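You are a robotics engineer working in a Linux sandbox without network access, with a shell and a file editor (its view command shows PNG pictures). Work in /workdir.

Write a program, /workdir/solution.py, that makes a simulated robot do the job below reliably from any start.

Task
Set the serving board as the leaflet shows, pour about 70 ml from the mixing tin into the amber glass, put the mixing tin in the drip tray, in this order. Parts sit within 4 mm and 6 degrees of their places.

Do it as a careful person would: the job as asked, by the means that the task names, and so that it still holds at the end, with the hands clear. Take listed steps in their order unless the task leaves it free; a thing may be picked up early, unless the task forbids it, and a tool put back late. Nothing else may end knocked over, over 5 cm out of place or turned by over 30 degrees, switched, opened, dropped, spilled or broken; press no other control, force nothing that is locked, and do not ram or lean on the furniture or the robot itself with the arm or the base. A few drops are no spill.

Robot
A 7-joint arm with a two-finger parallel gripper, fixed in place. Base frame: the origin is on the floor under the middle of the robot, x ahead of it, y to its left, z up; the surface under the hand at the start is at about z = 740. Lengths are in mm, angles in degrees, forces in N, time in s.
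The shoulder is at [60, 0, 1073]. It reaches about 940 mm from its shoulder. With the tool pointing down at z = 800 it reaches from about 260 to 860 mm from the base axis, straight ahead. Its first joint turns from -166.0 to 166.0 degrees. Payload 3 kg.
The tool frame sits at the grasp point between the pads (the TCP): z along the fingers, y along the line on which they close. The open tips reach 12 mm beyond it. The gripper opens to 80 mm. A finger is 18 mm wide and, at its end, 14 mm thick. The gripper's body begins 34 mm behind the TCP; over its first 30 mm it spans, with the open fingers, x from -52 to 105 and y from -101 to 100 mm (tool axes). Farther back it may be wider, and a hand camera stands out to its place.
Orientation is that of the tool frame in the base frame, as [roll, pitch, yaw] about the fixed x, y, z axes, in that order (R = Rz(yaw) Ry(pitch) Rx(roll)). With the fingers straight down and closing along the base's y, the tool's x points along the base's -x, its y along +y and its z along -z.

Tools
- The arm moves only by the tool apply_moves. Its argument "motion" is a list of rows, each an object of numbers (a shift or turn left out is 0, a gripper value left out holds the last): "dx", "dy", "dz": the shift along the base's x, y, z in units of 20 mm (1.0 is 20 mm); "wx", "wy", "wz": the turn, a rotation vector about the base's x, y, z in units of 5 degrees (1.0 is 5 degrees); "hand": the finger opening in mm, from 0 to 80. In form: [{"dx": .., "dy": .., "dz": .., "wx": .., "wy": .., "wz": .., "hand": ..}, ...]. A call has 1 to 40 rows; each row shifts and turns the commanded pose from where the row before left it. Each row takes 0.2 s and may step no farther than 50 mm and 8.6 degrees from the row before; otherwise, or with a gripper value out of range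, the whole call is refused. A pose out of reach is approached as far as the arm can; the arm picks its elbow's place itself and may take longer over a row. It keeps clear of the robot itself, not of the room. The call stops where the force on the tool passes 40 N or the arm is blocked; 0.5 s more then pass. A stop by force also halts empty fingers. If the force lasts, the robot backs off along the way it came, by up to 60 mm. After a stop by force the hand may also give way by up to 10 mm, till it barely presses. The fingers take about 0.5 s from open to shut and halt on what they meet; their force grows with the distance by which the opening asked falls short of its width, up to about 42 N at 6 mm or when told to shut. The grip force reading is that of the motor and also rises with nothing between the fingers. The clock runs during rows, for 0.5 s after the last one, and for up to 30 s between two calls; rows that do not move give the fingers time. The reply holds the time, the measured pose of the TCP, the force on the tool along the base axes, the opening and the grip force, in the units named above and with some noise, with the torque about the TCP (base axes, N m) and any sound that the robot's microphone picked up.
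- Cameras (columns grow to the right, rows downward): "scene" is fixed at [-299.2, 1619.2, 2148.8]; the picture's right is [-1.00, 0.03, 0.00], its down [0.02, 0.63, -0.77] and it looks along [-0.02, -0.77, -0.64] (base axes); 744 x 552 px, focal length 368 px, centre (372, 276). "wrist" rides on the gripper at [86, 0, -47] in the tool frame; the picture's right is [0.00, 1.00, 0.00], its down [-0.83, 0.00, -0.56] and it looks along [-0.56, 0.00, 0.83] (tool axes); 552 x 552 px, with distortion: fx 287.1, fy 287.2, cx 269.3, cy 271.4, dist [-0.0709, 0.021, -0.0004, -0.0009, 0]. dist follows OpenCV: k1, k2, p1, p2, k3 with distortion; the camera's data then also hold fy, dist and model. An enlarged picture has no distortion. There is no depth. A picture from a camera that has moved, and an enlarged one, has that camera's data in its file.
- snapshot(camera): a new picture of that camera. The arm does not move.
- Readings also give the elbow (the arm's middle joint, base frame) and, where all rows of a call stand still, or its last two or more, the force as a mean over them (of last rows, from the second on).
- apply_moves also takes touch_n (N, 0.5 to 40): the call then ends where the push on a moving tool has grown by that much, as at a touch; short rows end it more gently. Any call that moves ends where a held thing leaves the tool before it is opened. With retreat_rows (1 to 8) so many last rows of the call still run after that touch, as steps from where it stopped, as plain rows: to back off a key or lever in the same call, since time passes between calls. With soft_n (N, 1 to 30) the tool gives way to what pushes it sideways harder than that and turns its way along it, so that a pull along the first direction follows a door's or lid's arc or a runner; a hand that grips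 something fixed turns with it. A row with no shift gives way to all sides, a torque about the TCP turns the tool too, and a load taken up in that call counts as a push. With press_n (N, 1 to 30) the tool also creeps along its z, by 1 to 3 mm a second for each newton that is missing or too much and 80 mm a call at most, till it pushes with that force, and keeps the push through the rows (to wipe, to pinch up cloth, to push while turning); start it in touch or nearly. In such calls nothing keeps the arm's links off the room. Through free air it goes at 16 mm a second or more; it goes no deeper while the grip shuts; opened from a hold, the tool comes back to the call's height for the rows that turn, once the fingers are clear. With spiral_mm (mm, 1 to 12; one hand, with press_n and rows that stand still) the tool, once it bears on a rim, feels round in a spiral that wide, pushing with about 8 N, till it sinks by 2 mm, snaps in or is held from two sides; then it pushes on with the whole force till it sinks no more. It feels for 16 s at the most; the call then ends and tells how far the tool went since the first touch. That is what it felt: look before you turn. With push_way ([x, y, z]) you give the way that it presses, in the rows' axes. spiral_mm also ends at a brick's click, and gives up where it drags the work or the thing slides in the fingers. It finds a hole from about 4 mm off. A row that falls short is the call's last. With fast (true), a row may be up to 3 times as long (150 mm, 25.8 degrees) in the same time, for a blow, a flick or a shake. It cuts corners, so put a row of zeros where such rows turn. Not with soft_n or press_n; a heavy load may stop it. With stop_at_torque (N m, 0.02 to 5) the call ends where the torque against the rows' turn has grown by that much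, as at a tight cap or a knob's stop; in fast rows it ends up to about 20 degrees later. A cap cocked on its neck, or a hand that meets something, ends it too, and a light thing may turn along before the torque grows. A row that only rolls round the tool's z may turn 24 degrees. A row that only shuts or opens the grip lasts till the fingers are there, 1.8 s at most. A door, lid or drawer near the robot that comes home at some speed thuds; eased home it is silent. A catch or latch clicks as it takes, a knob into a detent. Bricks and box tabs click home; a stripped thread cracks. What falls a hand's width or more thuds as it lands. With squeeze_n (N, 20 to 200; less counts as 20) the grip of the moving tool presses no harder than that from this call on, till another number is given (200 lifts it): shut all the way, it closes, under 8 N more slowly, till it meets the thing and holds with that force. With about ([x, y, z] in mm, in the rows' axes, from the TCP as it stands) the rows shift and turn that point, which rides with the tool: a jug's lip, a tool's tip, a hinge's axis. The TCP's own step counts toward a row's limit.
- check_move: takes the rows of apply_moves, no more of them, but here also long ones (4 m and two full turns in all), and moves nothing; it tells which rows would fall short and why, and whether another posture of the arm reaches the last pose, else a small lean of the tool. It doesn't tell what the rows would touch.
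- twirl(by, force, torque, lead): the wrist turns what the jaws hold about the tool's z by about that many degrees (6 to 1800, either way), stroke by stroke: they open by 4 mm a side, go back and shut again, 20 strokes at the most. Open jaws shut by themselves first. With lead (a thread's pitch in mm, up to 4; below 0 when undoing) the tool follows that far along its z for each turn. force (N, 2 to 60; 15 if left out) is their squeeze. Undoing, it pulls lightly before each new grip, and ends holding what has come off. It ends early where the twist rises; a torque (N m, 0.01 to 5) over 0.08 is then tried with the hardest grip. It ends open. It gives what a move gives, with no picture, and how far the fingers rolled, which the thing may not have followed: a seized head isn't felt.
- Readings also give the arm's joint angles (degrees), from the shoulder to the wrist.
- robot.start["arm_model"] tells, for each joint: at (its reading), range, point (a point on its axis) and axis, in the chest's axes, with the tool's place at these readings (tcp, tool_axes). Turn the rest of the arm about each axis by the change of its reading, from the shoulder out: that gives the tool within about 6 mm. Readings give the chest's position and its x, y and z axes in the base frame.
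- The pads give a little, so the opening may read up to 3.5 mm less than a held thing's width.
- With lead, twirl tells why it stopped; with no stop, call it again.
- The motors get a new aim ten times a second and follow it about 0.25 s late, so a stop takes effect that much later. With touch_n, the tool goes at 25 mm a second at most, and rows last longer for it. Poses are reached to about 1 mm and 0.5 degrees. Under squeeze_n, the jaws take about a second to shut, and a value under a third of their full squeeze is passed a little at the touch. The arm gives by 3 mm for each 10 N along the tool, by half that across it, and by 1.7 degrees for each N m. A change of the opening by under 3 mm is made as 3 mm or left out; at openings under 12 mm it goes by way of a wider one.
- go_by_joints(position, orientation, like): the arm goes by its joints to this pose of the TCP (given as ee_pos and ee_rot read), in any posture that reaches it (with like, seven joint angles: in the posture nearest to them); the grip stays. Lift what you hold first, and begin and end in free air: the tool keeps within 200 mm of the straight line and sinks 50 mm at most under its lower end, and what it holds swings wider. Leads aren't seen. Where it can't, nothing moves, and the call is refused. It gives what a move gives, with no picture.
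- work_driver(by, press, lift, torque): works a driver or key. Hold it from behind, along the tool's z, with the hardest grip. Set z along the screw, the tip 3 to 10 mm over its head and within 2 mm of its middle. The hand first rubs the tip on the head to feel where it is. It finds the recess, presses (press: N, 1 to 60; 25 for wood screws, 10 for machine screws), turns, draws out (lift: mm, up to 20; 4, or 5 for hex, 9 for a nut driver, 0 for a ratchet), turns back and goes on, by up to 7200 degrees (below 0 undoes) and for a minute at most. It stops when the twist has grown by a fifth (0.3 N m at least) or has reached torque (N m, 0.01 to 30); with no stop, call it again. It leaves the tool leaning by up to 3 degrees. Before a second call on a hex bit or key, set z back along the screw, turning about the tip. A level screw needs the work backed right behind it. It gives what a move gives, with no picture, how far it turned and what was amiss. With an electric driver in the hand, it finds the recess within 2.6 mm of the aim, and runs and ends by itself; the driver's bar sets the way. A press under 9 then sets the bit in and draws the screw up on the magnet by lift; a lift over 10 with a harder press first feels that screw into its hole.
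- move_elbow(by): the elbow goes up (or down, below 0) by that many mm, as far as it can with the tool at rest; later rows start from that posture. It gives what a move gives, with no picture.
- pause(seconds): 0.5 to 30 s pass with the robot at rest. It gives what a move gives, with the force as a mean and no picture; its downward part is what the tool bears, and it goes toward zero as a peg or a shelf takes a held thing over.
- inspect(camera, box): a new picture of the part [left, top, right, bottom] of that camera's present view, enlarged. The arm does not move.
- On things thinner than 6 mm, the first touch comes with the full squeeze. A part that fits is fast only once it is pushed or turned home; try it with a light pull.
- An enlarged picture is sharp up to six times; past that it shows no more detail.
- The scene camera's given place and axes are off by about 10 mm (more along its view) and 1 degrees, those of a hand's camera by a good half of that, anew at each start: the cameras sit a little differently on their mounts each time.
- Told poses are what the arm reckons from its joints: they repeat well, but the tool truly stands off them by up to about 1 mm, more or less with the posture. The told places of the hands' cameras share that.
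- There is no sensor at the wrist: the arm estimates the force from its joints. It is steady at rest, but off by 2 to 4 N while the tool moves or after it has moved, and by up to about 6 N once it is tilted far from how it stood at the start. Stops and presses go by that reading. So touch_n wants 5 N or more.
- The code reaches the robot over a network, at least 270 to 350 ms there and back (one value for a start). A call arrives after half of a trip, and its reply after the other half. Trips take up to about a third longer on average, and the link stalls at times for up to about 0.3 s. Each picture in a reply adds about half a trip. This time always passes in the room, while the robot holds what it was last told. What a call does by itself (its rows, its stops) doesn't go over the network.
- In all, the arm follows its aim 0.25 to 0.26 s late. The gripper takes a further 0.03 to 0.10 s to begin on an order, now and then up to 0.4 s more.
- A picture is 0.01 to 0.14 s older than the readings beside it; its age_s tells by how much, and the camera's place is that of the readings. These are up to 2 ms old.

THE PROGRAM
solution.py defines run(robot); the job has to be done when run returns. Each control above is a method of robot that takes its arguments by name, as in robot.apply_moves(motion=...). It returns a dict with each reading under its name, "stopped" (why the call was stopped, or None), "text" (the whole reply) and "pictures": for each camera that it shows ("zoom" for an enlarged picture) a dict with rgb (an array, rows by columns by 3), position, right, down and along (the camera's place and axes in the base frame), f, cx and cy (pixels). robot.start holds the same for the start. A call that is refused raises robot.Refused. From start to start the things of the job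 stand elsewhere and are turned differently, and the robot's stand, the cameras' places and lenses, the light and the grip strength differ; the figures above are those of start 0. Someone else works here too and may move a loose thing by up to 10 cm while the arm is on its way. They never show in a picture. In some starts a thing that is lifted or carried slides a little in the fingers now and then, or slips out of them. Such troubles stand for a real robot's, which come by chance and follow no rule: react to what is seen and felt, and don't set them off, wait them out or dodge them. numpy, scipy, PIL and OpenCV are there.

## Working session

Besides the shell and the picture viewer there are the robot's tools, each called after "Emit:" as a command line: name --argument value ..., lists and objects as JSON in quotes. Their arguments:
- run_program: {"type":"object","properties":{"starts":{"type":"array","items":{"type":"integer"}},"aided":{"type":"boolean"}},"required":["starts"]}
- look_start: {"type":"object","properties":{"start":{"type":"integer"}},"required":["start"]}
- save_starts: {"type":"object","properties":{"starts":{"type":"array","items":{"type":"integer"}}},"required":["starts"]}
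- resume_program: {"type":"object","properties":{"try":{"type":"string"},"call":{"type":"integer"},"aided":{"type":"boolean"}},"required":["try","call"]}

Start 0 reads:
t: 0.0
ee_pos: [510.2, -20.7, 1235.7]
ee_rot: [180.0, 0.0, -180.0]
contact_force: [0.0, 0.0, 0.0]
ft_torque: [0.0, 0.0, 0.0]
opening: 79.9
gripper_force: 0.1
joint angles: [-1.2, -19.5, -1.1, 115.1, -0.4, 84.4, -2.3]
elbow: [32.1, -0.8, 1397.9]
chest position: [0.0, 0.1, 1073.0]
chest axes: [[1.0, -0.0002, 0.0], [0.0002, 1.0, 0.0], [0.0, 0.0, 1.0]]
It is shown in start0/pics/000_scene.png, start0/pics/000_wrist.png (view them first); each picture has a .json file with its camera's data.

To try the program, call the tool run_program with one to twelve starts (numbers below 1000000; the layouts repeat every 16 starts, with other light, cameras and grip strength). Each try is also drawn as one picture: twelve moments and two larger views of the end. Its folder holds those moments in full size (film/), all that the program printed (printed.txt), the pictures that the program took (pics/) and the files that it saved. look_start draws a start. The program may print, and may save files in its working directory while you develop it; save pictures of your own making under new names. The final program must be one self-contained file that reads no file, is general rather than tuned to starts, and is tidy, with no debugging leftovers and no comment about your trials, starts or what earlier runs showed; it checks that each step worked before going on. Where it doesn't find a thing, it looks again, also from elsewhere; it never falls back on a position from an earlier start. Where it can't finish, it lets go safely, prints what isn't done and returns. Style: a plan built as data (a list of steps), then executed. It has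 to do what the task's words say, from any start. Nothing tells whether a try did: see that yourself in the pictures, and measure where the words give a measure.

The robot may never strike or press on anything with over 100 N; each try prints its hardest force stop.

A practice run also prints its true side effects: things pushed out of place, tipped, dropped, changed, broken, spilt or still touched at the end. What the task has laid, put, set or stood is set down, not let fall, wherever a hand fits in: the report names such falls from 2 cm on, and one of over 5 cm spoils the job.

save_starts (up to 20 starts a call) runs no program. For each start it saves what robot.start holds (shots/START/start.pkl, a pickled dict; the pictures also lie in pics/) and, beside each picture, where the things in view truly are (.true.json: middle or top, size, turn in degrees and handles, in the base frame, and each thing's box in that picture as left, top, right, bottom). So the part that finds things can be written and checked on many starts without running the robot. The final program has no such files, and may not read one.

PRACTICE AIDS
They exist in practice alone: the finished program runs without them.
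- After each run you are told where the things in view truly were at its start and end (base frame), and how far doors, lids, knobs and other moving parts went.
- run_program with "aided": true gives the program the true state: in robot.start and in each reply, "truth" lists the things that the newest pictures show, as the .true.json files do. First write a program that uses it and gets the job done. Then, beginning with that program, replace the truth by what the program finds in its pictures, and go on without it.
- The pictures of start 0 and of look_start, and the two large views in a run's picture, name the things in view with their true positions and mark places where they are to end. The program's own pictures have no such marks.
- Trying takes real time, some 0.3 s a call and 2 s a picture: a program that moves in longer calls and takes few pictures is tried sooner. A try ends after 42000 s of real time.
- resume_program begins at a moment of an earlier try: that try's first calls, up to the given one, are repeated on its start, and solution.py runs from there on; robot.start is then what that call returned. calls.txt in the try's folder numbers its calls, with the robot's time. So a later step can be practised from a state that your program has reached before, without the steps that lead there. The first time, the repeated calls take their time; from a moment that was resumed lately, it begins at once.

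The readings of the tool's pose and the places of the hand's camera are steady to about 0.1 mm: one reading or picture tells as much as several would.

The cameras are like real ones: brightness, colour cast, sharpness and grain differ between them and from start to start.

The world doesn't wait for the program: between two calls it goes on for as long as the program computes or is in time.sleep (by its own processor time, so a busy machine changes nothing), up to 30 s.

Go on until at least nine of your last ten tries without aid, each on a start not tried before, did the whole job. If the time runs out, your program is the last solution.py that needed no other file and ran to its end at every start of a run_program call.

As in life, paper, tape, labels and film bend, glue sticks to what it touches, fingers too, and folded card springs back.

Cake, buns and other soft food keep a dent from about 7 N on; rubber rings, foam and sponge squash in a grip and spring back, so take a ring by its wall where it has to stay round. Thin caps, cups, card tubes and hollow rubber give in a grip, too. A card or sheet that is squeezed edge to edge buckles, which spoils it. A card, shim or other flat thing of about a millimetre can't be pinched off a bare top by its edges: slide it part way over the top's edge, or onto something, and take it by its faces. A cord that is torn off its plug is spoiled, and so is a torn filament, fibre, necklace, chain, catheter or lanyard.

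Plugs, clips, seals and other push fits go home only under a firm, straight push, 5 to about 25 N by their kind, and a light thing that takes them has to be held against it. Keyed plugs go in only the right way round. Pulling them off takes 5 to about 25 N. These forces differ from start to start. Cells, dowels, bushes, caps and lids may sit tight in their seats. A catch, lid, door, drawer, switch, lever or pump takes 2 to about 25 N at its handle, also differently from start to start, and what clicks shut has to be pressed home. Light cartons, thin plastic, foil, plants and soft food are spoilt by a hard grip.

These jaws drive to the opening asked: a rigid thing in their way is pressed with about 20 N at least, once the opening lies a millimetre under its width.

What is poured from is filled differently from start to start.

```bash
cd /workdir; ls -laR . | head -50; cat start0/pics/*.json; nproc; free -g; python3 -c "import cv2, scipy, numpy; print(cv2.__version__, scipy.__version__, numpy.__version__)"
```

```text
.:
total 16
drwxr-xr-x  4 agent agent 4096 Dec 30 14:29 .
drwxr-xr-x 22 root  root  4096 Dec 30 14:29 ..
drwxr-xr-x  2 agent agent 4096 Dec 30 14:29 pics
drwxr-xr-x  3 agent agent 4096 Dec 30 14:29 start0

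./pics:
total 8
drwxr-xr-x 2 agent agent 4096 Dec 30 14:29 .
drwxr-xr-x 4 agent agent 4096 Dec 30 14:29 ..

./start0:
total 12
drwxr-xr-x 3 agent agent 4096 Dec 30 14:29 .
drwxr-xr-x 4 agent agent 4096 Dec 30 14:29 ..
drwxr-xr-x 2 agent agent 4096 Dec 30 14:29 pics

./start0/pics:
total 1136
drwxr-xr-x 2 agent agent   4096 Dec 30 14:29 .
drwxr-xr-x 3 agent agent   4096 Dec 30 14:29 ..
-rw-r--r-- 1 agent agent    198 Jan  1  1970 000_scene.json
-rw-r--r-- 1 agent agent 702576 Jan  1  1970 000_scene.png
-rw-r--r-- 1 agent agent    273 Jan  1  1970 000_wrist.json
-rw-r--r-- 1 agent agent 438571 Jan  1  1970 000_wrist.png
{"position": [-299.2, 1619.2, 2148.8], "right": [-0.9996, 0.0291, 0.0], "down": [0.0185, 0.6348, -0.7725], "along": [-0.0225, -0.7721, -0.6351], "f": 368.2, "cx": 372.0, "cy": 276.0, "age_s": 0.049}{"position": [424.4, -21.1, 1282.2], "right": [0.0006, 1.0, -0.0014], "down": [0.8265, 0.0003, 0.5629], "along": [0.5629, -0.0016, -0.8265], "f": 287.1, "cx": 269.3, "cy": 271.4, "fy": 287.2, "dist": [-0.0709, 0.021, -0.0004, -0.0009, 0], "model": "radial", "age_s": 0.053}2
               total        used        free      shared  buff/cache   available
Mem:               3           0           3           0           0           3
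Swap:              0           0           0
4.12.0 1.16.1 2.3.5
```

View /workdir/start0/pics/000_scene.png

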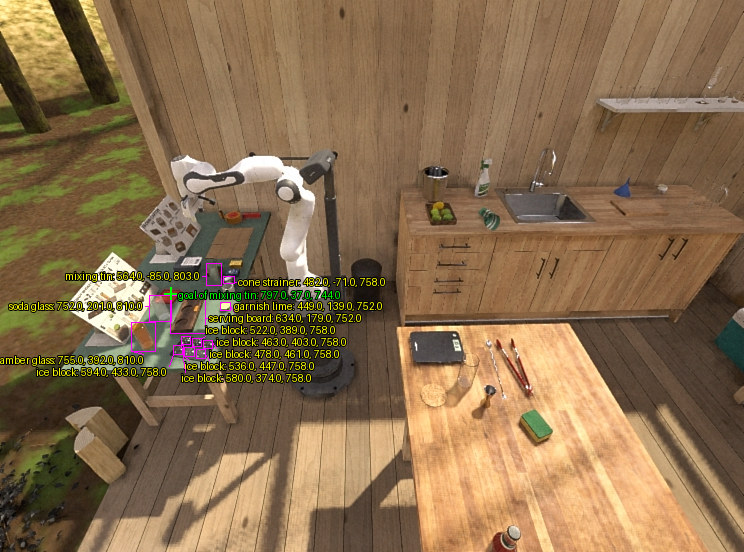

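View /workdir/start0/pics/000_wrist.png

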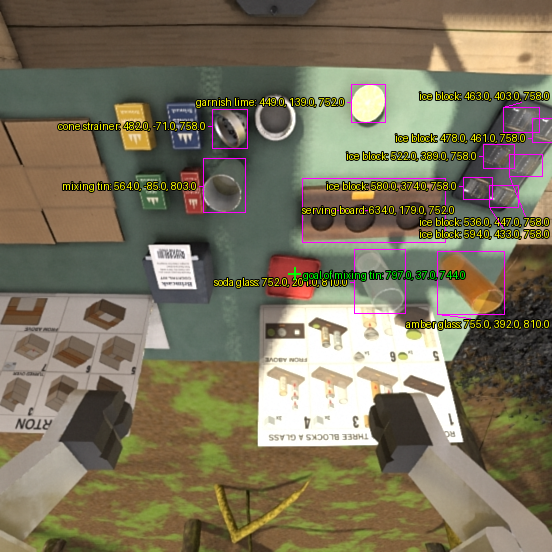

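Emit:
save_starts --starts '[0,1,2,3,4,5,6,7,8,9,10,11,12,13,14,15]'

```text
shots/0: start.pkl, pics/000_scene.true.json, pics/000_wrist.true.json
shots/1: start.pkl, pics/000_scene.true.json, pics/000_wrist.true.json
shots/2: start.pkl, pics/000_scene.true.json, pics/000_wrist.true.json
shots/3: start.pkl, pics/000_scene.true.json, pics/000_wrist.true.json
shots/4: start.pkl, pics/000_scene.true.json, pics/000_wrist.true.json
shots/5: start.pkl, pics/000_scene.true.json, pics/000_wrist.true.json
shots/6: start.pkl, pics/000_scene.true.json, pics/000_wrist.true.json
shots/7: start.pkl, pics/000_scene.true.json, pics/000_wrist.true.json
shots/8: start.pkl, pics/000_scene.true.json, pics/000_wrist.true.json
shots/9: start.pkl, pics/000_scene.true.json, pics/000_wrist.true.json
shots/10: start.pkl, pics/000_scene.true.json, pics/000_wrist.true.json
shots/11: start.pkl, pics/000_scene.true.json, pics/000_wrist.true.json
shots/12: start.pkl, pics/000_scene.true.json, pics/000_wrist.true.json
shots/13: start.pkl, pics/000_scene.true.json, pics/000_wrist.true.json
shots/14: start.pkl, pics/000_scene.true.json, pics/000_wrist.true.json
shots/15: start.pkl, pics/000_scene.true.json, pics/000_wrist.true.json
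```

```bash
cd /workdir; ls -la shots/0 shots/0/pics; cat shots/0/pics/000_wrist.true.json; echo; cat shots/0/pics/000_scene.true.json | head -c 1500; echo; python3 -c "
import pickle
s=pickle.load(open('shots/0/start.pkl','rb'))
for k,v in s.items():
    if k=='pictures':
        for c,p in v.items(): print(c,{a:(b if a!='rgb' else b.shape) for a,b in p.items()})
    else: print(k,':',v)
"
```

```text
shots/0:
total 2112
drwxr-xr-x  3 agent agent    4096 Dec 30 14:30 .
drwxr-xr-x 18 agent agent    4096 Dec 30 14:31 ..
drwxr-xr-x  2 agent agent    4096 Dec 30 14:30 pics
-rw-r--r--  1 agent agent 2148956 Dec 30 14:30 start.pkl

shots/0/pics:
total 1152
drwxr-xr-x 2 agent agent   4096 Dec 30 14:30 .
drwxr-xr-x 3 agent agent   4096 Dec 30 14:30 ..
-rw-r--r-- 1 agent agent    198 Jan  1  1970 000_scene.json
-rw-r--r-- 1 agent agent 714480 Jan  1  1970 000_scene.png
-rw-r--r-- 1 agent agent   2159 Jan  1  1970 000_scene.true.json
-rw-r--r-- 1 agent agent    273 Jan  1  1970 000_wrist.json
-rw-r--r-- 1 agent agent 435724 Jan  1  1970 000_wrist.png
-rw-r--r-- 1 agent agent   2158 Jan  1  1970 000_wrist.true.json
{"time_s": 0.0, "things": [{"name": "serving board", "centre": [634.0, 179.0, 752.0], "size": [260.0, 105.0, 24.0], "yaw": -86.0, "tilt": 0, "foot_top_z": [740.0, 764.0], "box": [302, 178, 445, 242]}, {"name": "amber glass", "centre": [755.0, 392.0, 810.0], "size": [58.0, 58.0, 140.0], "yaw": -177.0, "tilt": 0, "foot_top_z": [740.0, 880.0], "box": [437, 251, 504, 314]}, {"name": "soda glass", "centre": [752.0, 201.0, 810.0], "size": [58.0, 58.0, 140.0], "yaw": -73.0, "tilt": 0, "foot_top_z": [740.0, 880.0], "box": [354, 249, 405, 313]}, {"name": "ice block", "centre": [478.0, 461.0, 758.0], "size": [29.0, 29.0, 29.0], "yaw": -104.0, "tilt": 0, "foot_top_z": [744.0, 773.0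], "box": [532, 118, 556, 142]}, {"name": "ice block", "centre": [463.0, 403.0, 758.0], "size": [29.0, 29.0, 29.0], "yaw": -104.0, "tilt": 0, "foot_top_z": [744.0, 773.0], "box": [503, 107, 539, 132]}, {"name": "ice block", "centre": [536.0, 447.0, 758.0], "size": [29.0, 29.0, 29.0], "yaw": -104.0, "tilt": 0, "foot_top_z": [744.0, 773.0], "box": [509, 154, 542, 176]}, {"name": "ice block", "centre": [522.0, 389.0, 758.0], "size": [29.0, 29.0, 29.0], "yaw": -104.0, "tilt": 0, "foot_top_z": [744.0, 773.0], "box": [483, 144, 514, 168]}, {"name": "ice block", "centre": [594.0, 433.0, 758.0], "size": [29.0, 29.0, 29.0], "yaw": -104.0, "tilt": 0, "foot_top_z": [744.0, 773.0], "box": [489, 185, 518, 207]}, {"name": "ice block", "centre": [580.0, 374.0, 758.0], "size": [29.0, 29.0, 29.0], "yaw": -104.0, "tilt": 0, "foot_top_z": [744.0, 773.0], "box": [463, 177, 492, 199]}, {"name": "cone strainer", "centre": [482.0, -71.0, 758.0], "size": [59.0, 58.0, 45.0], "yaw": 7.0, "tilt": 51, "foot_top_z": [712.0, 804.0], "box": [212, 109, 247, 148]}, {"name": "garnish lime", "centre": [449.0, 139.0, 752.0], "size": [52.0, 52.0, 23.0], "yaw": 168.0, "tilt": 0, "foot_top_z": [740.0, 763.0], "box": [351, 84, 385, 122]}, {"name": "mixing tin", "centre": [564.0, -85.0, 803.0], "size": [56.0, 56.0, 125.0], "yaw": 4.0, "tilt": 0, "foot_top_z": [740.0, 865.0], "box": [203, 158, 245, 212]}, {"name": "serve drips", "top": [797.0, 37.0, 744.0], "size": [102.0, 102.0], "yaw": 173.0}]}
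{"time_s": 0.0, "things": [{"name": "serving board", "centre": [634.0, 179.0, 752.0], "size": [260.0, 105.0, 24.0], "yaw": -86.0, "tilt": 0, "foot_top_z": [740.0, 764.0], "box": [170, 295, 205, 333]}, {"name": "amber glass", "centre": [755.0, 392.0, 810.0], "size": [58.0, 58.0, 140.0], "yaw": -177.0, "tilt": 0, "foot_top_z": [740.0, 880.0], "box": [131, 322, 155, 351]}, {"name": "soda glass", "centre": [752.0, 201.0, 810.0], "size": [58.0, 58.0, 140.0], "yaw": -73.0, "tilt": 0, "foot_top_z": [740.0, 880.0], "box": [149, 295, 171, 321]}, {"name": "ice block", "centre": [478.0, 461.0, 758.0], "size": [29.0, 29.0, 29.0], "yaw": -104.0, "tilt": 0, "foot_top_z": [744.0, 773.0], "box": [196, 349, 205, 358]}, {"name": "ice block", "centre": [463.0, 403.0, 758.0], "size": [29.0, 29.0, 29.0], "yaw": -104.0, "tilt": 0, "foot_top_z": [744.0, 773.0], "box": [203, 340, 212, 348]}, {"name": "ice block", "centre": [536.0, 447.0, 758.0], "size": [29.0, 29.0, 29.0], "yaw": -104.0, "tilt": 0, "foot_top_z": [744.0, 773.0], "box": [184, 347, 194, 356]}, {"name": "ice block", "centre": [522.0, 389.0, 758.0], "size": [29.0, 29.0, 29.0], "yaw": -104.0, "tilt": 0, "foot_top_z": [744.0, 773.0], "box": [192, 338, 201, 346]}, {"name": "ice block", "centre": [594.0, 433.0, 758.0], "size": [29.0, 29.0, 29.0], "yaw": -104.0, "tilt": 0, "foot_top_z": [744.0, 773.0], "box": [173, 345, 183, 354]}, {"name": "ice block", "centre": [580.0, 374.0, 758.0], "size": [29.0, 29.0, 29.0], "yaw": -104.0, "tilt": 0, "fo
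stopped : None
text : t: 0.0
ee_pos: [510.2, -20.7, 1235.7]
ee_rot: [180.0, 0.0, -180.0]
contact_force: [0.0, 0.0, 0.0]
ft_torque: [0.0, 0.0, 0.0]
opening: 79.9
gripper_force: 0.1
joint angles: [-1.2, -19.5, -1.1, 115.1, -0.4, 84.4, -2.3]
elbow: [32.1, -0.8, 1397.9]
chest position: [0.0, 0.1, 1073.0]
chest axes: [[1.0, -0.0002, 0.0], [0.0002, 1.0, 0.0], [0.0, 0.0, 1.0]]
t : 0.0
ee_pos : [510.2, -20.7, 1235.7]
ee_rot : [180.0, 0.0, -180.0]
contact_force : [0.0, 0.0, 0.0]
ft_torque : [0.0, 0.0, 0.0]
opening : 79.9
gripper_force : 0.1
joint angles : [-1.2, -19.5, -1.1, 115.1, -0.4, 84.4, -2.3]
elbow : [32.1, -0.8, 1397.9]
chest position : [0.0, 0.1, 1073.0]
chest axes : [[1.0, -0.0002, 0.0], [0.0002, 1.0, 0.0], [0.0, 0.0, 1.0]]
scene {'position': array([-299.2, 1619.2, 2148.8]), 'right': array([-0.9996,  0.0291,  0.    ]), 'down': array([ 0.0185,  0.6348, -0.7725]), 'along': array([-0.0225, -0.7721, -0.6351]), 'f': 368.2, 'cx': 372.0, 'cy': 276.0, 'age_s': 0.049, 'rgb': (552, 744, 3)}
wrist {'position': array([ 424.4,  -21.1, 1282.2]), 'right': array([ 6.0e-04,  1.0e+00, -1.4e-03]), 'down': array([8.265e-01, 3.000e-04, 5.629e-01]), 'along': array([ 0.5629, -0.0016, -0.8265]), 'f': 287.1, 'cx': 269.3, 'cy': 271.4, 'fy': 287.2, 'dist': array([-0.0709,  0.021 , -0.0004, -0.0009,  0.    ]), 'model': 'radial', 'age_s': 0.053, 'rgb': (552, 552, 3)}
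arm_model : {'at': [-1.24, -19.49, -1.14, 115.12, -0.39, 84.38, -2.26], 'range': [[-164.0, 164.0], [-99.0, 99.0], [-164.0, 164.0], [6.0, 174.0], [-164.0, 164.0], [-33.0, 179.0], [-209.0, 119.0]], 'point': [[60.0, 0.0, 0.0], [60.0, 0.0, 0.0], [-45.4, 2.3, 297.9], [32.3, -1.0, 325.4], [422.2, -17.1, 369.8], [422.2, -17.1, 369.8], [510.1, -20.6, 262.8]], 'axis': [[0.0, 0.0, 1.0], [0.0217, 0.9998, 0.0], [-0.3335, 0.0072, 0.9427], [0.0404, 0.9992, 0.0066], [0.9944, -0.0396, -0.0982], [0.0397, 0.9992, -0.0002], [-0.0003, -0.0002, -1.0]], 'slides': [False, False, False, False, False, False, False], 'tcp': [510.1, -20.6, 162.8], 'tool_axes': [[-1.0, 0.0003, 0.0003], [0.0003, 1.0, -0.0002], [-0.0003, -0.0002, -1.0]]}
```

```bash
cd /workdir; mkdir -p dev; cat > dev/mont.py <<'E'
import pickle,numpy as np,cv2,json
from PIL import Image
for g in range(4):
    ims=[]
    for i in range(4*g,4*g+4):
        s=pickle.load(open(f'shots/{i}/start.pkl','rb'))
        im=s['pictures']['wrist']['rgb'][::-1,::-1].copy()
        im=cv2.resize(im,None,fx=1.5,fy=1.5,interpolation=cv2.INTER_CUBIC)
        cv2.putText(im,str(i),(10,30),0,1,(255,0,0),2)
        ims.append(im)
    Image.fromarray(np.vstack([np.hstack(ims[:2]),np.hstack(ims[2:])])).save(f'dev/m{g}.png')
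for i in range(16):
    s=pickle.load(open(f'shots/{i}/start.pkl','rb'))
    print(i,s['ee_pos'],s['ee_rot'],s['chest position'],s['pictures']['scene']['position'],s['pictures']['scene']['f'],s['pictures']['wrist']['f'])
    seen=set()
    for c in ['wrist','scene']:
      for t in json.load(open(f'shots/{i}/pics/000_{c}.true.json'))['things']:
        k=(t['name'],str(t.get('centre',t.get('top'))))
        if k in seen: continue
        seen.add(k)
        print('    ',c[0],t['name'],t.get('centre',t.get('top')),t['size'],t['yaw'],t.get('tilt'),t.get('foot_top_z'))
E
python3 dev/mont.py
```

```text
0 [510.2, -20.7, 1235.7] [180.0, 0.0, -180.0] [0.0, 0.1, 1073.0] [-299.2 1619.2 2148.8] 368.2 287.1
     w serving board [634.0, 179.0, 752.0] [260.0, 105.0, 24.0] -86.0 0 [740.0, 764.0]
     w amber glass [755.0, 392.0, 810.0] [58.0, 58.0, 140.0] -177.0 0 [740.0, 880.0]
     w soda glass [752.0, 201.0, 810.0] [58.0, 58.0, 140.0] -73.0 0 [740.0, 880.0]
     w ice block [478.0, 461.0, 758.0] [29.0, 29.0, 29.0] -104.0 0 [744.0, 773.0]
     w ice block [463.0, 403.0, 758.0] [29.0, 29.0, 29.0] -104.0 0 [744.0, 773.0]
     w ice block [536.0, 447.0, 758.0] [29.0, 29.0, 29.0] -104.0 0 [744.0, 773.0]
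     w ice block [522.0, 389.0, 758.0] [29.0, 29.0, 29.0] -104.0 0 [744.0, 773.0]
     w ice block [594.0, 433.0, 758.0] [29.0, 29.0, 29.0] -104.0 0 [744.0, 773.0]
     w ice block [580.0, 374.0, 758.0] [29.0, 29.0, 29.0] -104.0 0 [744.0, 773.0]
     w cone strainer [482.0, -71.0, 758.0] [59.0, 58.0, 45.0] 7.0 51 [712.0, 804.0]
     w garnish lime [449.0, 139.0, 752.0] [52.0, 52.0, 23.0] 168.0 0 [740.0, 763.0]
     w mixing tin [564.0, -85.0, 803.0] [56.0, 56.0, 125.0] 4.0 0 [740.0, 865.0]
     w serve drips [797.0, 37.0, 744.0] [102.0, 102.0] 173.0 None None
1 [20.1, 412.0, 1198.8] [-179.9, 0.0, -179.9] [0.1, 0.1, 1072.8] [-1012.2   856.9  2278.7] 381.9 287.1
     w serving board [294.0, 494.0, 752.0] [260.0, 105.0, 24.0] -44.0 0 [740.0, 764.0]
     w amber glass [437.0, 513.0, 810.0] [58.0, 58.0, 140.0] 166.0 0 [740.0, 880.0]
     w soda glass [277.0, 720.0, 810.0] [58.0, 58.0, 140.0] -124.0 0 [740.0, 880.0]
     w ice block [21.0, 585.0, 758.0] [29.0, 29.0, 29.0] -47.0 0 [744.0, 773.0]
     w ice block [62.0, 541.0, 758.0] [29.0, 29.0, 29.0] -47.0 0 [744.0, 773.0]
     w ice block [65.0, 626.0, 758.0] [29.0, 29.0, 29.0] -47.0 0 [744.0, 773.0]
     w ice block [106.0, 582.0, 758.0] [29.0, 29.0, 29.0] -47.0 0 [744.0, 773.0]
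     w ice block [109.0, 667.0, 758.0] [29.0, 29.0, 29.0] -47.0 0 [744.0, 773.0]
     w ice block [150.0, 623.0, 758.0] [29.0, 29.0, 29.0] -47.0 0 [744.0, 773.0]
     w cone strainer [409.0, 332.0, 762.0] [59.0, 58.0, 45.0] 112.0 0 [740.0, 785.0]
     w garnish lime [239.0, 346.0, 752.0] [52.0, 52.0, 23.0] -57.0 0 [740.0, 763.0]
     w mixing tin [161.0, 459.0, 803.0] [56.0, 56.0, 125.0] -100.0 0 [740.0, 865.0]
     w serve drips [538.0, 378.0, 744.0] [102.0, 102.0] -46.0 None None
2 [413.9, 252.7, 1227.3] [-180.0, 0.0, -180.0] [-0.0, -0.1, 1072.9] [-1734.1   652.4  2199.7] 374.7 287.1
     w serving board [214.0, 567.0, 752.0] [260.0, 105.0, 24.0] -45.0 0 [740.0, 764.0]
     w amber glass [316.0, 664.0, 810.0] [58.0, 58.0, 140.0] 50.0 0 [740.0, 880.0]
     w soda glass [122.0, 471.0, 810.0] [58.0, 58.0, 140.0] 77.0 0 [740.0, 880.0]
     w ice block [-36.0, 683.0, 758.0] [29.0, 29.0, 29.0] -38.0 0 [744.0, 773.0]
     w ice block [11.0, 647.0, 758.0] [29.0, 29.0, 29.0] -38.0 0 [744.0, 773.0]
     w ice block [0.0, 731.0, 758.0] [29.0, 29.0, 29.0] -38.0 0 [744.0, 773.0]
     w ice block [48.0, 694.0, 758.0] [29.0, 29.0, 29.0] -38.0 0 [744.0, 773.0]
     w ice block [37.0, 778.0, 758.0] [29.0, 29.0, 29.0] -38.0 0 [744.0, 773.0]
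     w ice block [84.0, 742.0, 758.0] [29.0, 29.0, 29.0] -38.0 0 [744.0, 773.0]
     w cone strainer [325.0, 411.0, 762.0] [59.0, 58.0, 45.0] -140.0 0 [740.0, 785.0]
     w garnish lime [403.0, 595.0, 752.0] [52.0, 52.0, 23.0] 105.0 0 [740.0, 763.0]
     w mixing tin [382.0, 341.0, 803.0] [56.0, 56.0, 125.0] -48.0 0 [740.0, 865.0]
     w serve drips [431.0, 443.0, 744.0] [102.0, 102.0] 46.0 None None
3 [359.6, 203.0, 1186.5] [-179.7, 0.2, -179.8] [0.1, -0.0, 1073.0] [-1885.5   927.4  1278.1] 352.1 287.1
     w serving board [349.0, 604.0, 752.0] [260.0, 105.0, 24.0] -44.0 0 [740.0, 764.0]
     w amber glass [336.0, 462.0, 810.0] [58.0, 58.0, 140.0] -72.0 0 [740.0, 880.0]
     w soda glass [301.0, 833.0, 810.0] [58.0, 58.0, 140.0] -91.0 0 [740.0, 880.0]
     w ice block [93.0, 694.0, 758.0] [29.0, 29.0, 29.0] -39.0 0 [744.0, 773.0]
     w ice block [140.0, 656.0, 758.0] [29.0, 29.0, 29.0] -39.0 0 [744.0, 773.0]
     w ice block [131.0, 741.0, 758.0] [29.0, 29.0, 29.0] -39.0 0 [744.0, 773.0]
     w ice block [178.0, 703.0, 758.0] [29.0, 29.0, 29.0] -39.0 0 [744.0, 773.0]
     w ice block [168.0, 787.0, 758.0] [29.0, 29.0, 29.0] -39.0 0 [744.0, 773.0]
     w ice block [215.0, 750.0, 758.0] [29.0, 29.0, 29.0] -39.0 0 [744.0, 773.0]
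     w cone strainer [211.0, 588.0, 762.0] [59.0, 58.0, 45.0] 72.0 0 [740.0, 785.0]
     w garnish lime [542.0, 471.0, 752.0] [52.0, 52.0, 23.0] -154.0 0 [740.0, 763.0]
     w mixing tin [461.0, 785.0, 803.0] [56.0, 56.0, 125.0] -14.0 0 [740.0, 865.0]
     w serve drips [565.0, 628.0, 744.0] [102.0, 102.0] -66.0 None None
4 [9.4, 376.9, 1160.6] [-180.0, 0.0, -180.0] [-0.0, 0.1, 1073.1] [-1764.5  1387.1  1483.6] 441.6 287.1
     w serving board [297.0, 540.0, 752.0] [260.0, 105.0, 24.0] -45.0 0 [740.0, 764.0]
     w amber glass [463.0, 549.0, 810.0] [58.0, 58.0, 140.0] -3.0 0 [740.0, 880.0]
     w soda glass [395.0, 636.0, 810.0] [58.0, 58.0, 140.0] -95.0 0 [740.0, 880.0]
     w ice block [78.0, 663.0, 758.0] [29.0, 29.0, 29.0] -44.0 0 [744.0, 773.0]
     w ice block [121.0, 621.0, 758.0] [29.0, 29.0, 29.0] -44.0 0 [744.0, 773.0]
     w ice block [119.0, 706.0, 758.0] [29.0, 29.0, 29.0] -44.0 0 [744.0, 773.0]
     w ice block [162.0, 665.0, 758.0] [29.0, 29.0, 29.0] -44.0 0 [744.0, 773.0]
     w ice block [161.0, 749.0, 758.0] [29.0, 29.0, 29.0] -44.0 0 [744.0, 773.0]
     w ice block [204.0, 708.0, 758.0] [29.0, 29.0, 29.0] -44.0 0 [744.0, 773.0]
     w cone strainer [521.0, 467.0, 762.0] [59.0, 58.0, 45.0] 103.0 0 [740.0, 785.0]
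     w garnish lime [274.0, 368.0, 752.0] [52.0, 52.0, 23.0] -37.0 0 [740.0, 763.0]
     w mixing tin [216.0, 442.0, 803.0] [56.0, 56.0, 125.0] 130.0 0 [740.0, 865.0]
     w serve drips [587.0, 433.0, 744.0] [102.0, 102.0] 144.0 None None
5 [-39.9, 386.5, 1224.2] [-179.9, 0.1, -179.9] [0.1, -0.0, 1073.0] [-1306.8  1086.4  2064.9] 366.1 287.1
     w serving board [263.0, 641.0, 752.0] [260.0, 105.0, 24.0] -42.0 0 [740.0, 764.0]
     w amber glass [361.0, 737.0, 810.0] [58.0, 58.0, 140.0] 19.0 0 [740.0, 880.0]
     w soda glass [181.0, 568.0, 810.0] [58.0, 58.0, 140.0] 33.0 0 [740.0, 880.0]
     w ice block [21.0, 766.0, 758.0] [29.0, 29.0, 29.0] -51.0 0 [744.0, 773.0]
     w ice block [59.0, 719.0, 758.0] [29.0, 29.0, 29.0] -51.0 0 [744.0, 773.0]
     w ice block [68.0, 803.0, 758.0] [29.0, 29.0, 29.0] -51.0 0 [744.0, 773.0]
     w ice block [106.0, 757.0, 758.0] [29.0, 29.0, 29.0] -51.0 0 [744.0, 773.0]
     w ice block [115.0, 841.0, 758.0] [29.0, 29.0, 29.0] -51.0 0 [744.0, 773.0]
     w ice block [152.0, 794.0, 758.0] [29.0, 29.0, 29.0] -51.0 0 [744.0, 773.0]
     w cone strainer [449.0, 425.0, 762.0] [59.0, 58.0, 45.0] -78.0 0 [740.0, 785.0]
     w garnish lime [257.0, 479.0, 752.0] [52.0, 52.0, 23.0] -52.0 0 [740.0, 763.0]
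     w mixing tin [440.0, 550.0, 803.0] [56.0, 56.0, 125.0] 73.0 0 [740.0, 865.0]
     w serve drips [519.0, 648.0, 744.0] [102.0, 102.0] -45.0 None None
6 [245.4, 414.5, 1229.5] [-180.0, 0.0, -179.9] [0.0, 0.0, 1073.1] [-2437.7  -478.7  1586.9] 366.5 287.1
     w serving board [319.0, 462.0, 752.0] [260.0, 105.0, 24.0] -49.0 0 [740.0, 764.0]
     w amber glass [380.0, 735.0, 810.0] [58.0, 58.0, 140.0] -129.0 0 [740.0, 880.0]
     w soda glass [471.0, 554.0, 810.0] [58.0, 58.0, 140.0] -179.0 0 [740.0, 880.0]
     w ice block [84.0, 575.0, 758.0] [29.0, 29.0, 29.0] -33.0 0 [744.0, 773.0]
     w ice block [134.0, 542.0, 758.0] [29.0, 29.0, 29.0] -33.0 0 [744.0, 773.0]
     w ice block [117.0, 625.0, 758.0] [29.0, 29.0, 29.0] -33.0 0 [744.0, 773.0]
     w ice block [167.0, 593.0, 758.0] [29.0, 29.0, 29.0] -33.0 0 [744.0, 773.0]
     w ice block [150.0, 676.0, 758.0] [29.0, 29.0, 29.0] -33.0 0 [744.0, 773.0]
     w ice block [200.0, 643.0, 758.0] [29.0, 29.0, 29.0] -33.0 0 [744.0, 773.0]
     w cone strainer [434.0, 191.0, 762.0] [59.0, 58.0, 45.0] -172.0 0 [740.0, 785.0]
     w garnish lime [184.0, 441.0, 752.0] [52.0, 52.0, 23.0] -148.0 0 [740.0, 763.0]
     w mixing tin [532.0, 299.0, 803.0] [56.0, 56.0, 125.0] 130.0 0 [740.0, 865.0]
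     w serve drips [565.0, 433.0, 744.0] [102.0, 102.0] -29.0 None None
7 [327.3, 233.9, 1230.9] [-179.9, 0.1, -179.9] [-0.2, -0.0, 1072.9] [-1069.8   997.1  2096.3] 371.8 287.1
     w serving board [307.0, 477.0, 752.0] [260.0, 105.0, 24.0] -45.0 0 [740.0, 764.0]
     w amber glass [358.0, 640.0, 810.0] [58.0, 58.0, 140.0] 65.0 0 [740.0, 880.0]
     w soda glass [209.0, 409.0, 810.0] [58.0, 58.0, 140.0] -72.0 0 [740.0, 880.0]
     w ice block [71.0, 580.0, 758.0] [29.0, 29.0, 29.0] -45.0 0 [744.0, 773.0]
     w ice block [113.0, 537.0, 758.0] [29.0, 29.0, 29.0] -45.0 0 [744.0, 773.0]
     w ice block [113.0, 622.0, 758.0] [29.0, 29.0, 29.0] -45.0 0 [744.0, 773.0]
     w ice block [156.0, 580.0, 758.0] [29.0, 29.0, 29.0] -45.0 0 [744.0, 773.0]
     w ice block [156.0, 665.0, 758.0] [29.0, 29.0, 29.0] -45.0 0 [744.0, 773.0]
     w ice block [198.0, 622.0, 758.0] [29.0, 29.0, 29.0] -45.0 0 [744.0, 773.0]
     w cone strainer [604.0, 387.0, 762.0] [59.0, 58.0, 45.0] -120.0 52 [720.0, 804.0]
     w garnish lime [402.0, 527.0, 752.0] [52.0, 52.0, 23.0] -49.0 0 [740.0, 763.0]
     w mixing tin [495.0, 304.0, 803.0] [56.0, 56.0, 125.0] -42.0 0 [740.0, 865.0]
     w serve drips [595.0, 419.0, 744.0] [102.0, 102.0] 140.0 None None
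8 [-33.4, 378.1, 1207.2] [-180.0, 0.0, -179.9] [0.1, 0.1, 1073.0] [-1537.6  1425.4  1487.3] 454.5 287.1
     w serving board [255.0, 449.0, 752.0] [260.0, 105.0, 24.0] -136.0 0 [740.0, 764.0]
     w amber glass [535.0, 513.0, 810.0] [58.0, 58.0, 140.0] -137.0 0 [740.0, 880.0]
     w soda glass [312.0, 745.0, 810.0] [58.0, 58.0, 140.0] -158.0 0 [740.0, 880.0]
     w ice block [57.0, 527.0, 758.0] [29.0, 29.0, 29.0] -53.0 0 [744.0, 773.0]
     w ice block [93.0, 479.0, 758.0] [29.0, 29.0, 29.0] -53.0 0 [744.0, 773.0]
     w ice block [105.0, 563.0, 758.0] [29.0, 29.0, 29.0] -53.0 0 [744.0, 773.0]
     w ice block [141.0, 515.0, 758.0] [29.0, 29.0, 29.0] -53.0 0 [744.0, 773.0]
     w ice block [154.0, 599.0, 758.0] [29.0, 29.0, 29.0] -53.0 0 [744.0, 773.0]
     w ice block [189.0, 550.0, 758.0] [29.0, 29.0, 29.0] -53.0 0 [744.0, 773.0]
     w cone strainer [376.0, 611.0, 762.0] [59.0, 58.0, 45.0] 33.0 0 [740.0, 785.0]
     w garnish lime [386.0, 388.0, 752.0] [52.0, 52.0, 23.0] -152.0 0 [740.0, 763.0]
     w mixing tin [455.0, 317.0, 803.0] [56.0, 56.0, 125.0] 93.0 0 [740.0, 865.0]
     w serve drips [599.0, 403.0, 744.0] [102.0, 102.0] -43.0 None None
9 [290.5, 240.9, 1171.7] [-180.0, 0.0, 180.0] [-0.1, 0.0, 1073.1] [-1192.7   508.4  2135.1] 358.0 287.1
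     w serving board [558.0, 199.0, 752.0] [260.0, 105.0, 24.0] -41.0 0 [740.0, 764.0]
     w amber glass [767.0, 270.0, 810.0] [58.0, 58.0, 140.0] 32.0 0 [740.0, 880.0]
     w soda glass [528.0, 562.0, 810.0] [58.0, 58.0, 140.0] -27.0 0 [740.0, 880.0]
     w ice block [277.0, 296.0, 758.0] [29.0, 29.0, 29.0] -41.0 0 [744.0, 773.0]
     w ice block [322.0, 256.0, 758.0] [29.0, 29.0, 29.0] -41.0 0 [744.0, 773.0]
     w ice block [317.0, 341.0, 758.0] [29.0, 29.0, 29.0] -41.0 0 [744.0, 773.0]
     w ice block [362.0, 301.0, 758.0] [29.0, 29.0, 29.0] -41.0 0 [744.0, 773.0]
     w ice block [356.0, 386.0, 758.0] [29.0, 29.0, 29.0] -41.0 0 [744.0, 773.0]
     w ice block [401.0, 346.0, 758.0] [29.0, 29.0, 29.0] -41.0 0 [744.0, 773.0]
     w cone strainer [681.0, 60.0, 762.0] [59.0, 58.0, 45.0] -52.0 0 [740.0, 785.0]
     w garnish lime [526.0, 77.0, 752.0] [52.0, 52.0, 23.0] -146.0 0 [740.0, 763.0]
     w mixing tin [621.0, 373.0, 803.0] [56.0, 56.0, 125.0] -110.0 0 [740.0, 865.0]
     w serve drips [859.0, 149.0, 744.0] [102.0, 102.0] -26.0 None None
     w ice tray [339.0, 321.0, 744.0] [125.0, 185.0, 9.0] -41.0 0 [740.0, 749.0]
10 [112.3, 409.4, 1225.9] [-179.9, 0.0, -179.8] [0.1, -0.1, 1073.0] [-999.7  898.7 2174.4] 375.3 287.1
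     w serving board [397.0, 463.0, 752.0] [260.0, 105.0, 24.0] 54.0 0 [740.0, 764.0]
     w amber glass [217.0, 357.0, 810.0] [58.0, 58.0, 140.0] 171.0 0 [740.0, 880.0]
     w soda glass [312.0, 750.0, 810.0] [58.0, 58.0, 140.0] -113.0 0 [740.0, 880.0]
     w ice block [103.0, 523.0, 758.0] [29.0, 29.0, 29.0] -44.0 0 [744.0, 773.0]
     w ice block [146.0, 481.0, 758.0] [29.0, 29.0, 29.0] -44.0 0 [744.0, 773.0]
     w ice block [145.0, 566.0, 758.0] [29.0, 29.0, 29.0] -44.0 0 [744.0, 773.0]
     w ice block [188.0, 525.0, 758.0] [29.0, 29.0, 29.0] -44.0 0 [744.0, 773.0]
     w ice block [186.0, 610.0, 758.0] [29.0, 29.0, 29.0] -44.0 0 [744.0, 773.0]
     w ice block [229.0, 568.0, 758.0] [29.0, 29.0, 29.0] -44.0 0 [744.0, 773.0]
     w cone strainer [592.0, 338.0, 766.0] [59.0, 58.0, 45.0] -72.0 0 [744.0, 789.0]
     w garnish lime [544.0, 213.0, 752.0] [52.0, 52.0, 23.0] -96.0 0 [740.0, 763.0]
     w mixing tin [458.0, 314.0, 803.0] [56.0, 56.0, 125.0] -51.0 0 [740.0, 865.0]
     w serve drips [599.0, 355.0, 744.0] [102.0, 102.0] -18.0 None None
11 [350.3, 378.9, 1175.7] [180.0, 0.0, -179.9] [0.0, -0.0, 1073.0] [-1334.9   732.8  2191.6] 359.7 287.1
     w serving board [285.0, 408.0, 752.0] [260.0, 105.0, 24.0] -41.0 0 [740.0, 764.0]
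     w amber glass [394.0, 525.0, 810.0] [58.0, 58.0, 140.0] 160.0 0 [740.0, 880.0]
     w soda glass [294.0, 565.0, 810.0] [58.0, 58.0, 140.0] 120.0 0 [740.0, 880.0]
     w ice block [50.0, 560.0, 758.0] [29.0, 29.0, 29.0] -40.0 0 [744.0, 773.0]
     w ice block [95.0, 521.0, 758.0] [29.0, 29.0, 29.0] -40.0 0 [744.0, 773.0]
     w ice block [89.0, 606.0, 758.0] [29.0, 29.0, 29.0] -40.0 0 [744.0, 773.0]
     w ice block [134.0, 567.0, 758.0] [29.0, 29.0, 29.0] -40.0 0 [744.0, 773.0]
     w ice block [127.0, 651.0, 758.0] [29.0, 29.0, 29.0] -40.0 0 [744.0, 773.0]
     w ice block [173.0, 613.0, 758.0] [29.0, 29.0, 29.0] -40.0 0 [744.0, 773.0]
     w cone strainer [231.0, 276.0, 762.0] [59.0, 58.0, 45.0] -9.0 0 [740.0, 785.0]
     w garnish lime [127.0, 386.0, 752.0] [52.0, 52.0, 23.0] -90.0 0 [740.0, 763.0]
     w mixing tin [432.0, 273.0, 803.0] [56.0, 56.0, 125.0] -82.0 0 [740.0, 865.0]
     w serve drips [551.0, 325.0, 744.0] [102.0, 102.0] -42.0 None None
12 [68.8, 445.4, 1152.8] [-180.0, 0.0, -180.0] [-0.0, 0.0, 1072.9] [-1470.9  1128.6  2330.4] 454.9 287.1
     w serving board [300.0, 522.0, 752.0] [260.0, 105.0, 24.0] -43.0 0 [740.0, 764.0]
     w amber glass [473.0, 564.0, 810.0] [58.0, 58.0, 140.0] -113.0 0 [740.0, 880.0]
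     w soda glass [277.0, 809.0, 810.0] [58.0, 58.0, 140.0] 177.0 0 [740.0, 880.0]
     w ice block [57.0, 635.0, 758.0] [29.0, 29.0, 29.0] -46.0 0 [744.0, 773.0]
     w ice block [99.0, 592.0, 758.0] [29.0, 29.0, 29.0] -46.0 0 [744.0, 773.0]
     w ice block [100.0, 677.0, 758.0] [29.0, 29.0, 29.0] -46.0 0 [744.0, 773.0]
     w ice block [142.0, 634.0, 758.0] [29.0, 29.0, 29.0] -46.0 0 [744.0, 773.0]
     w ice block [143.0, 719.0, 758.0] [29.0, 29.0, 29.0] -46.0 0 [744.0, 773.0]
     w ice block [185.0, 676.0, 758.0] [29.0, 29.0, 29.0] -46.0 0 [744.0, 773.0]
     w cone strainer [186.0, 463.0, 762.0] [59.0, 58.0, 45.0] 44.0 0 [740.0, 785.0]
     w garnish lime [268.0, 330.0, 752.0] [52.0, 52.0, 23.0] 169.0 0 [740.0, 763.0]
     w mixing tin [432.0, 673.0, 803.0] [56.0, 56.0, 125.0] -175.0 0 [740.0, 865.0]
     w serve drips [547.0, 439.0, 744.0] [102.0, 102.0] -156.0 None None
13 [-13.6, 405.7, 1177.3] [-179.7, 0.0, -179.9] [0.1, 0.0, 1073.2] [-1501.6  1124.6  1485.6] 353.4 287.1
     w serving board [334.0, 556.0, 752.0] [260.0, 105.0, 24.0] -40.0 0 [740.0, 764.0]
     w amber glass [454.0, 641.0, 810.0] [58.0, 58.0, 140.0] -117.0 0 [740.0, 880.0]
     w soda glass [330.0, 804.0, 810.0] [58.0, 58.0, 140.0] 54.0 0 [740.0, 880.0]
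     w ice block [56.0, 640.0, 758.0] [29.0, 29.0, 29.0] -43.0 0 [744.0, 773.0]
     w ice block [100.0, 599.0, 758.0] [29.0, 29.0, 29.0] -43.0 0 [744.0, 773.0]
     w ice block [96.0, 684.0, 758.0] [29.0, 29.0, 29.0] -43.0 0 [744.0, 773.0]
     w ice block [140.0, 643.0, 758.0] [29.0, 29.0, 29.0] -43.0 0 [744.0, 773.0]
     w ice block [137.0, 728.0, 758.0] [29.0, 29.0, 29.0] -43.0 0 [744.0, 773.0]
     w ice block [181.0, 687.0, 758.0] [29.0, 29.0, 29.0] -43.0 0 [744.0, 773.0]
     w cone strainer [460.0, 276.0, 762.0] [59.0, 58.0, 45.0] 34.0 0 [740.0, 785.0]
     w garnish lime [227.0, 493.0, 752.0] [52.0, 52.0, 23.0] -39.0 0 [740.0, 763.0]
     w mixing tin [475.0, 399.0, 803.0] [56.0, 56.0, 125.0] -5.0 0 [740.0, 865.0]
     w serve drips [592.0, 469.0, 744.0] [102.0, 102.0] 155.0 None None
14 [279.1, 279.0, 1257.5] [-179.9, -0.1, -179.8] [0.0, -0.1, 1073.0] [-1242.2   943.   2188.4] 364.3 287.1
     w serving board [351.0, 520.0, 752.0] [260.0, 105.0, 24.0] -44.0 0 [740.0, 764.0]
     w amber glass [479.0, 552.0, 810.0] [58.0, 58.0, 140.0] -10.0 0 [740.0, 880.0]
     w soda glass [435.0, 628.0, 810.0] [58.0, 58.0, 140.0] 136.0 0 [740.0, 880.0]
     w ice block [80.0, 618.0, 758.0] [29.0, 29.0, 29.0] -48.0 0 [744.0, 773.0]
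     w ice block [121.0, 573.0, 758.0] [29.0, 29.0, 29.0] -48.0 0 [744.0, 773.0]
     w ice block [124.0, 658.0, 758.0] [29.0, 29.0, 29.0] -48.0 0 [744.0, 773.0]
     w ice block [165.0, 614.0, 758.0] [29.0, 29.0, 29.0] -48.0 0 [744.0, 773.0]
     w ice block [169.0, 699.0, 758.0] [29.0, 29.0, 29.0] -48.0 0 [744.0, 773.0]
     w ice block [209.0, 654.0, 758.0] [29.0, 29.0, 29.0] -48.0 0 [744.0, 773.0]
     w cone strainer [385.0, 294.0, 758.0] [59.0, 58.0, 45.0] -61.0 52 [716.0, 800.0]
     w garnish lime [205.0, 468.0, 752.0] [52.0, 52.0, 23.0] -77.0 0 [740.0, 763.0]
     w mixing tin [465.0, 348.0, 803.0] [56.0, 56.0, 125.0] -61.0 0 [740.0, 865.0]
     w serve drips [612.0, 472.0, 744.0] [102.0, 102.0] -124.0 None None
15 [421.8, 205.3, 1203.5] [-180.0, 0.0, -179.9] [0.1, -0.1, 1073.1] [-2686.6   292.2  1512.8] 453.0 287.1
     w serving board [366.0, 553.0, 752.0] [260.0, 105.0, 24.0] 137.0 0 [740.0, 764.0]
     w amber glass [463.0, 631.0, 810.0] [58.0, 58.0, 140.0] 16.0 0 [740.0, 880.0]
     w soda glass [165.0, 576.0, 810.0] [58.0, 58.0, 140.0] -64.0 0 [740.0, 880.0]
     w ice block [34.0, 703.0, 758.0] [29.0, 29.0, 29.0] -43.0 0 [744.0, 773.0]
     w ice block [78.0, 662.0, 758.0] [29.0, 29.0, 29.0] -43.0 0 [744.0, 773.0]
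     w ice block [75.0, 747.0, 758.0] [29.0, 29.0, 29.0] -43.0 0 [744.0, 773.0]
     w ice block [119.0, 706.0, 758.0] [29.0, 29.0, 29.0] -43.0 0 [744.0, 773.0]
     w ice block [115.0, 791.0, 758.0] [29.0, 29.0, 29.0] -43.0 0 [744.0, 773.0]
     w ice block [159.0, 750.0, 758.0] [29.0, 29.0, 29.0] -43.0 0 [744.0, 773.0]
     w cone strainer [519.0, 446.0, 762.0] [59.0, 58.0, 45.0] -143.0 0 [740.0, 785.0]
     w garnish lime [232.0, 521.0, 752.0] [52.0, 52.0, 23.0] -28.0 0 [740.0, 763.0]
     w mixing tin [406.0, 751.0, 803.0] [56.0, 56.0, 125.0] 167.0 0 [740.0, 865.0]
     w serve drips [580.0, 557.0, 744.0] [102.0, 102.0] 62.0 None None
```

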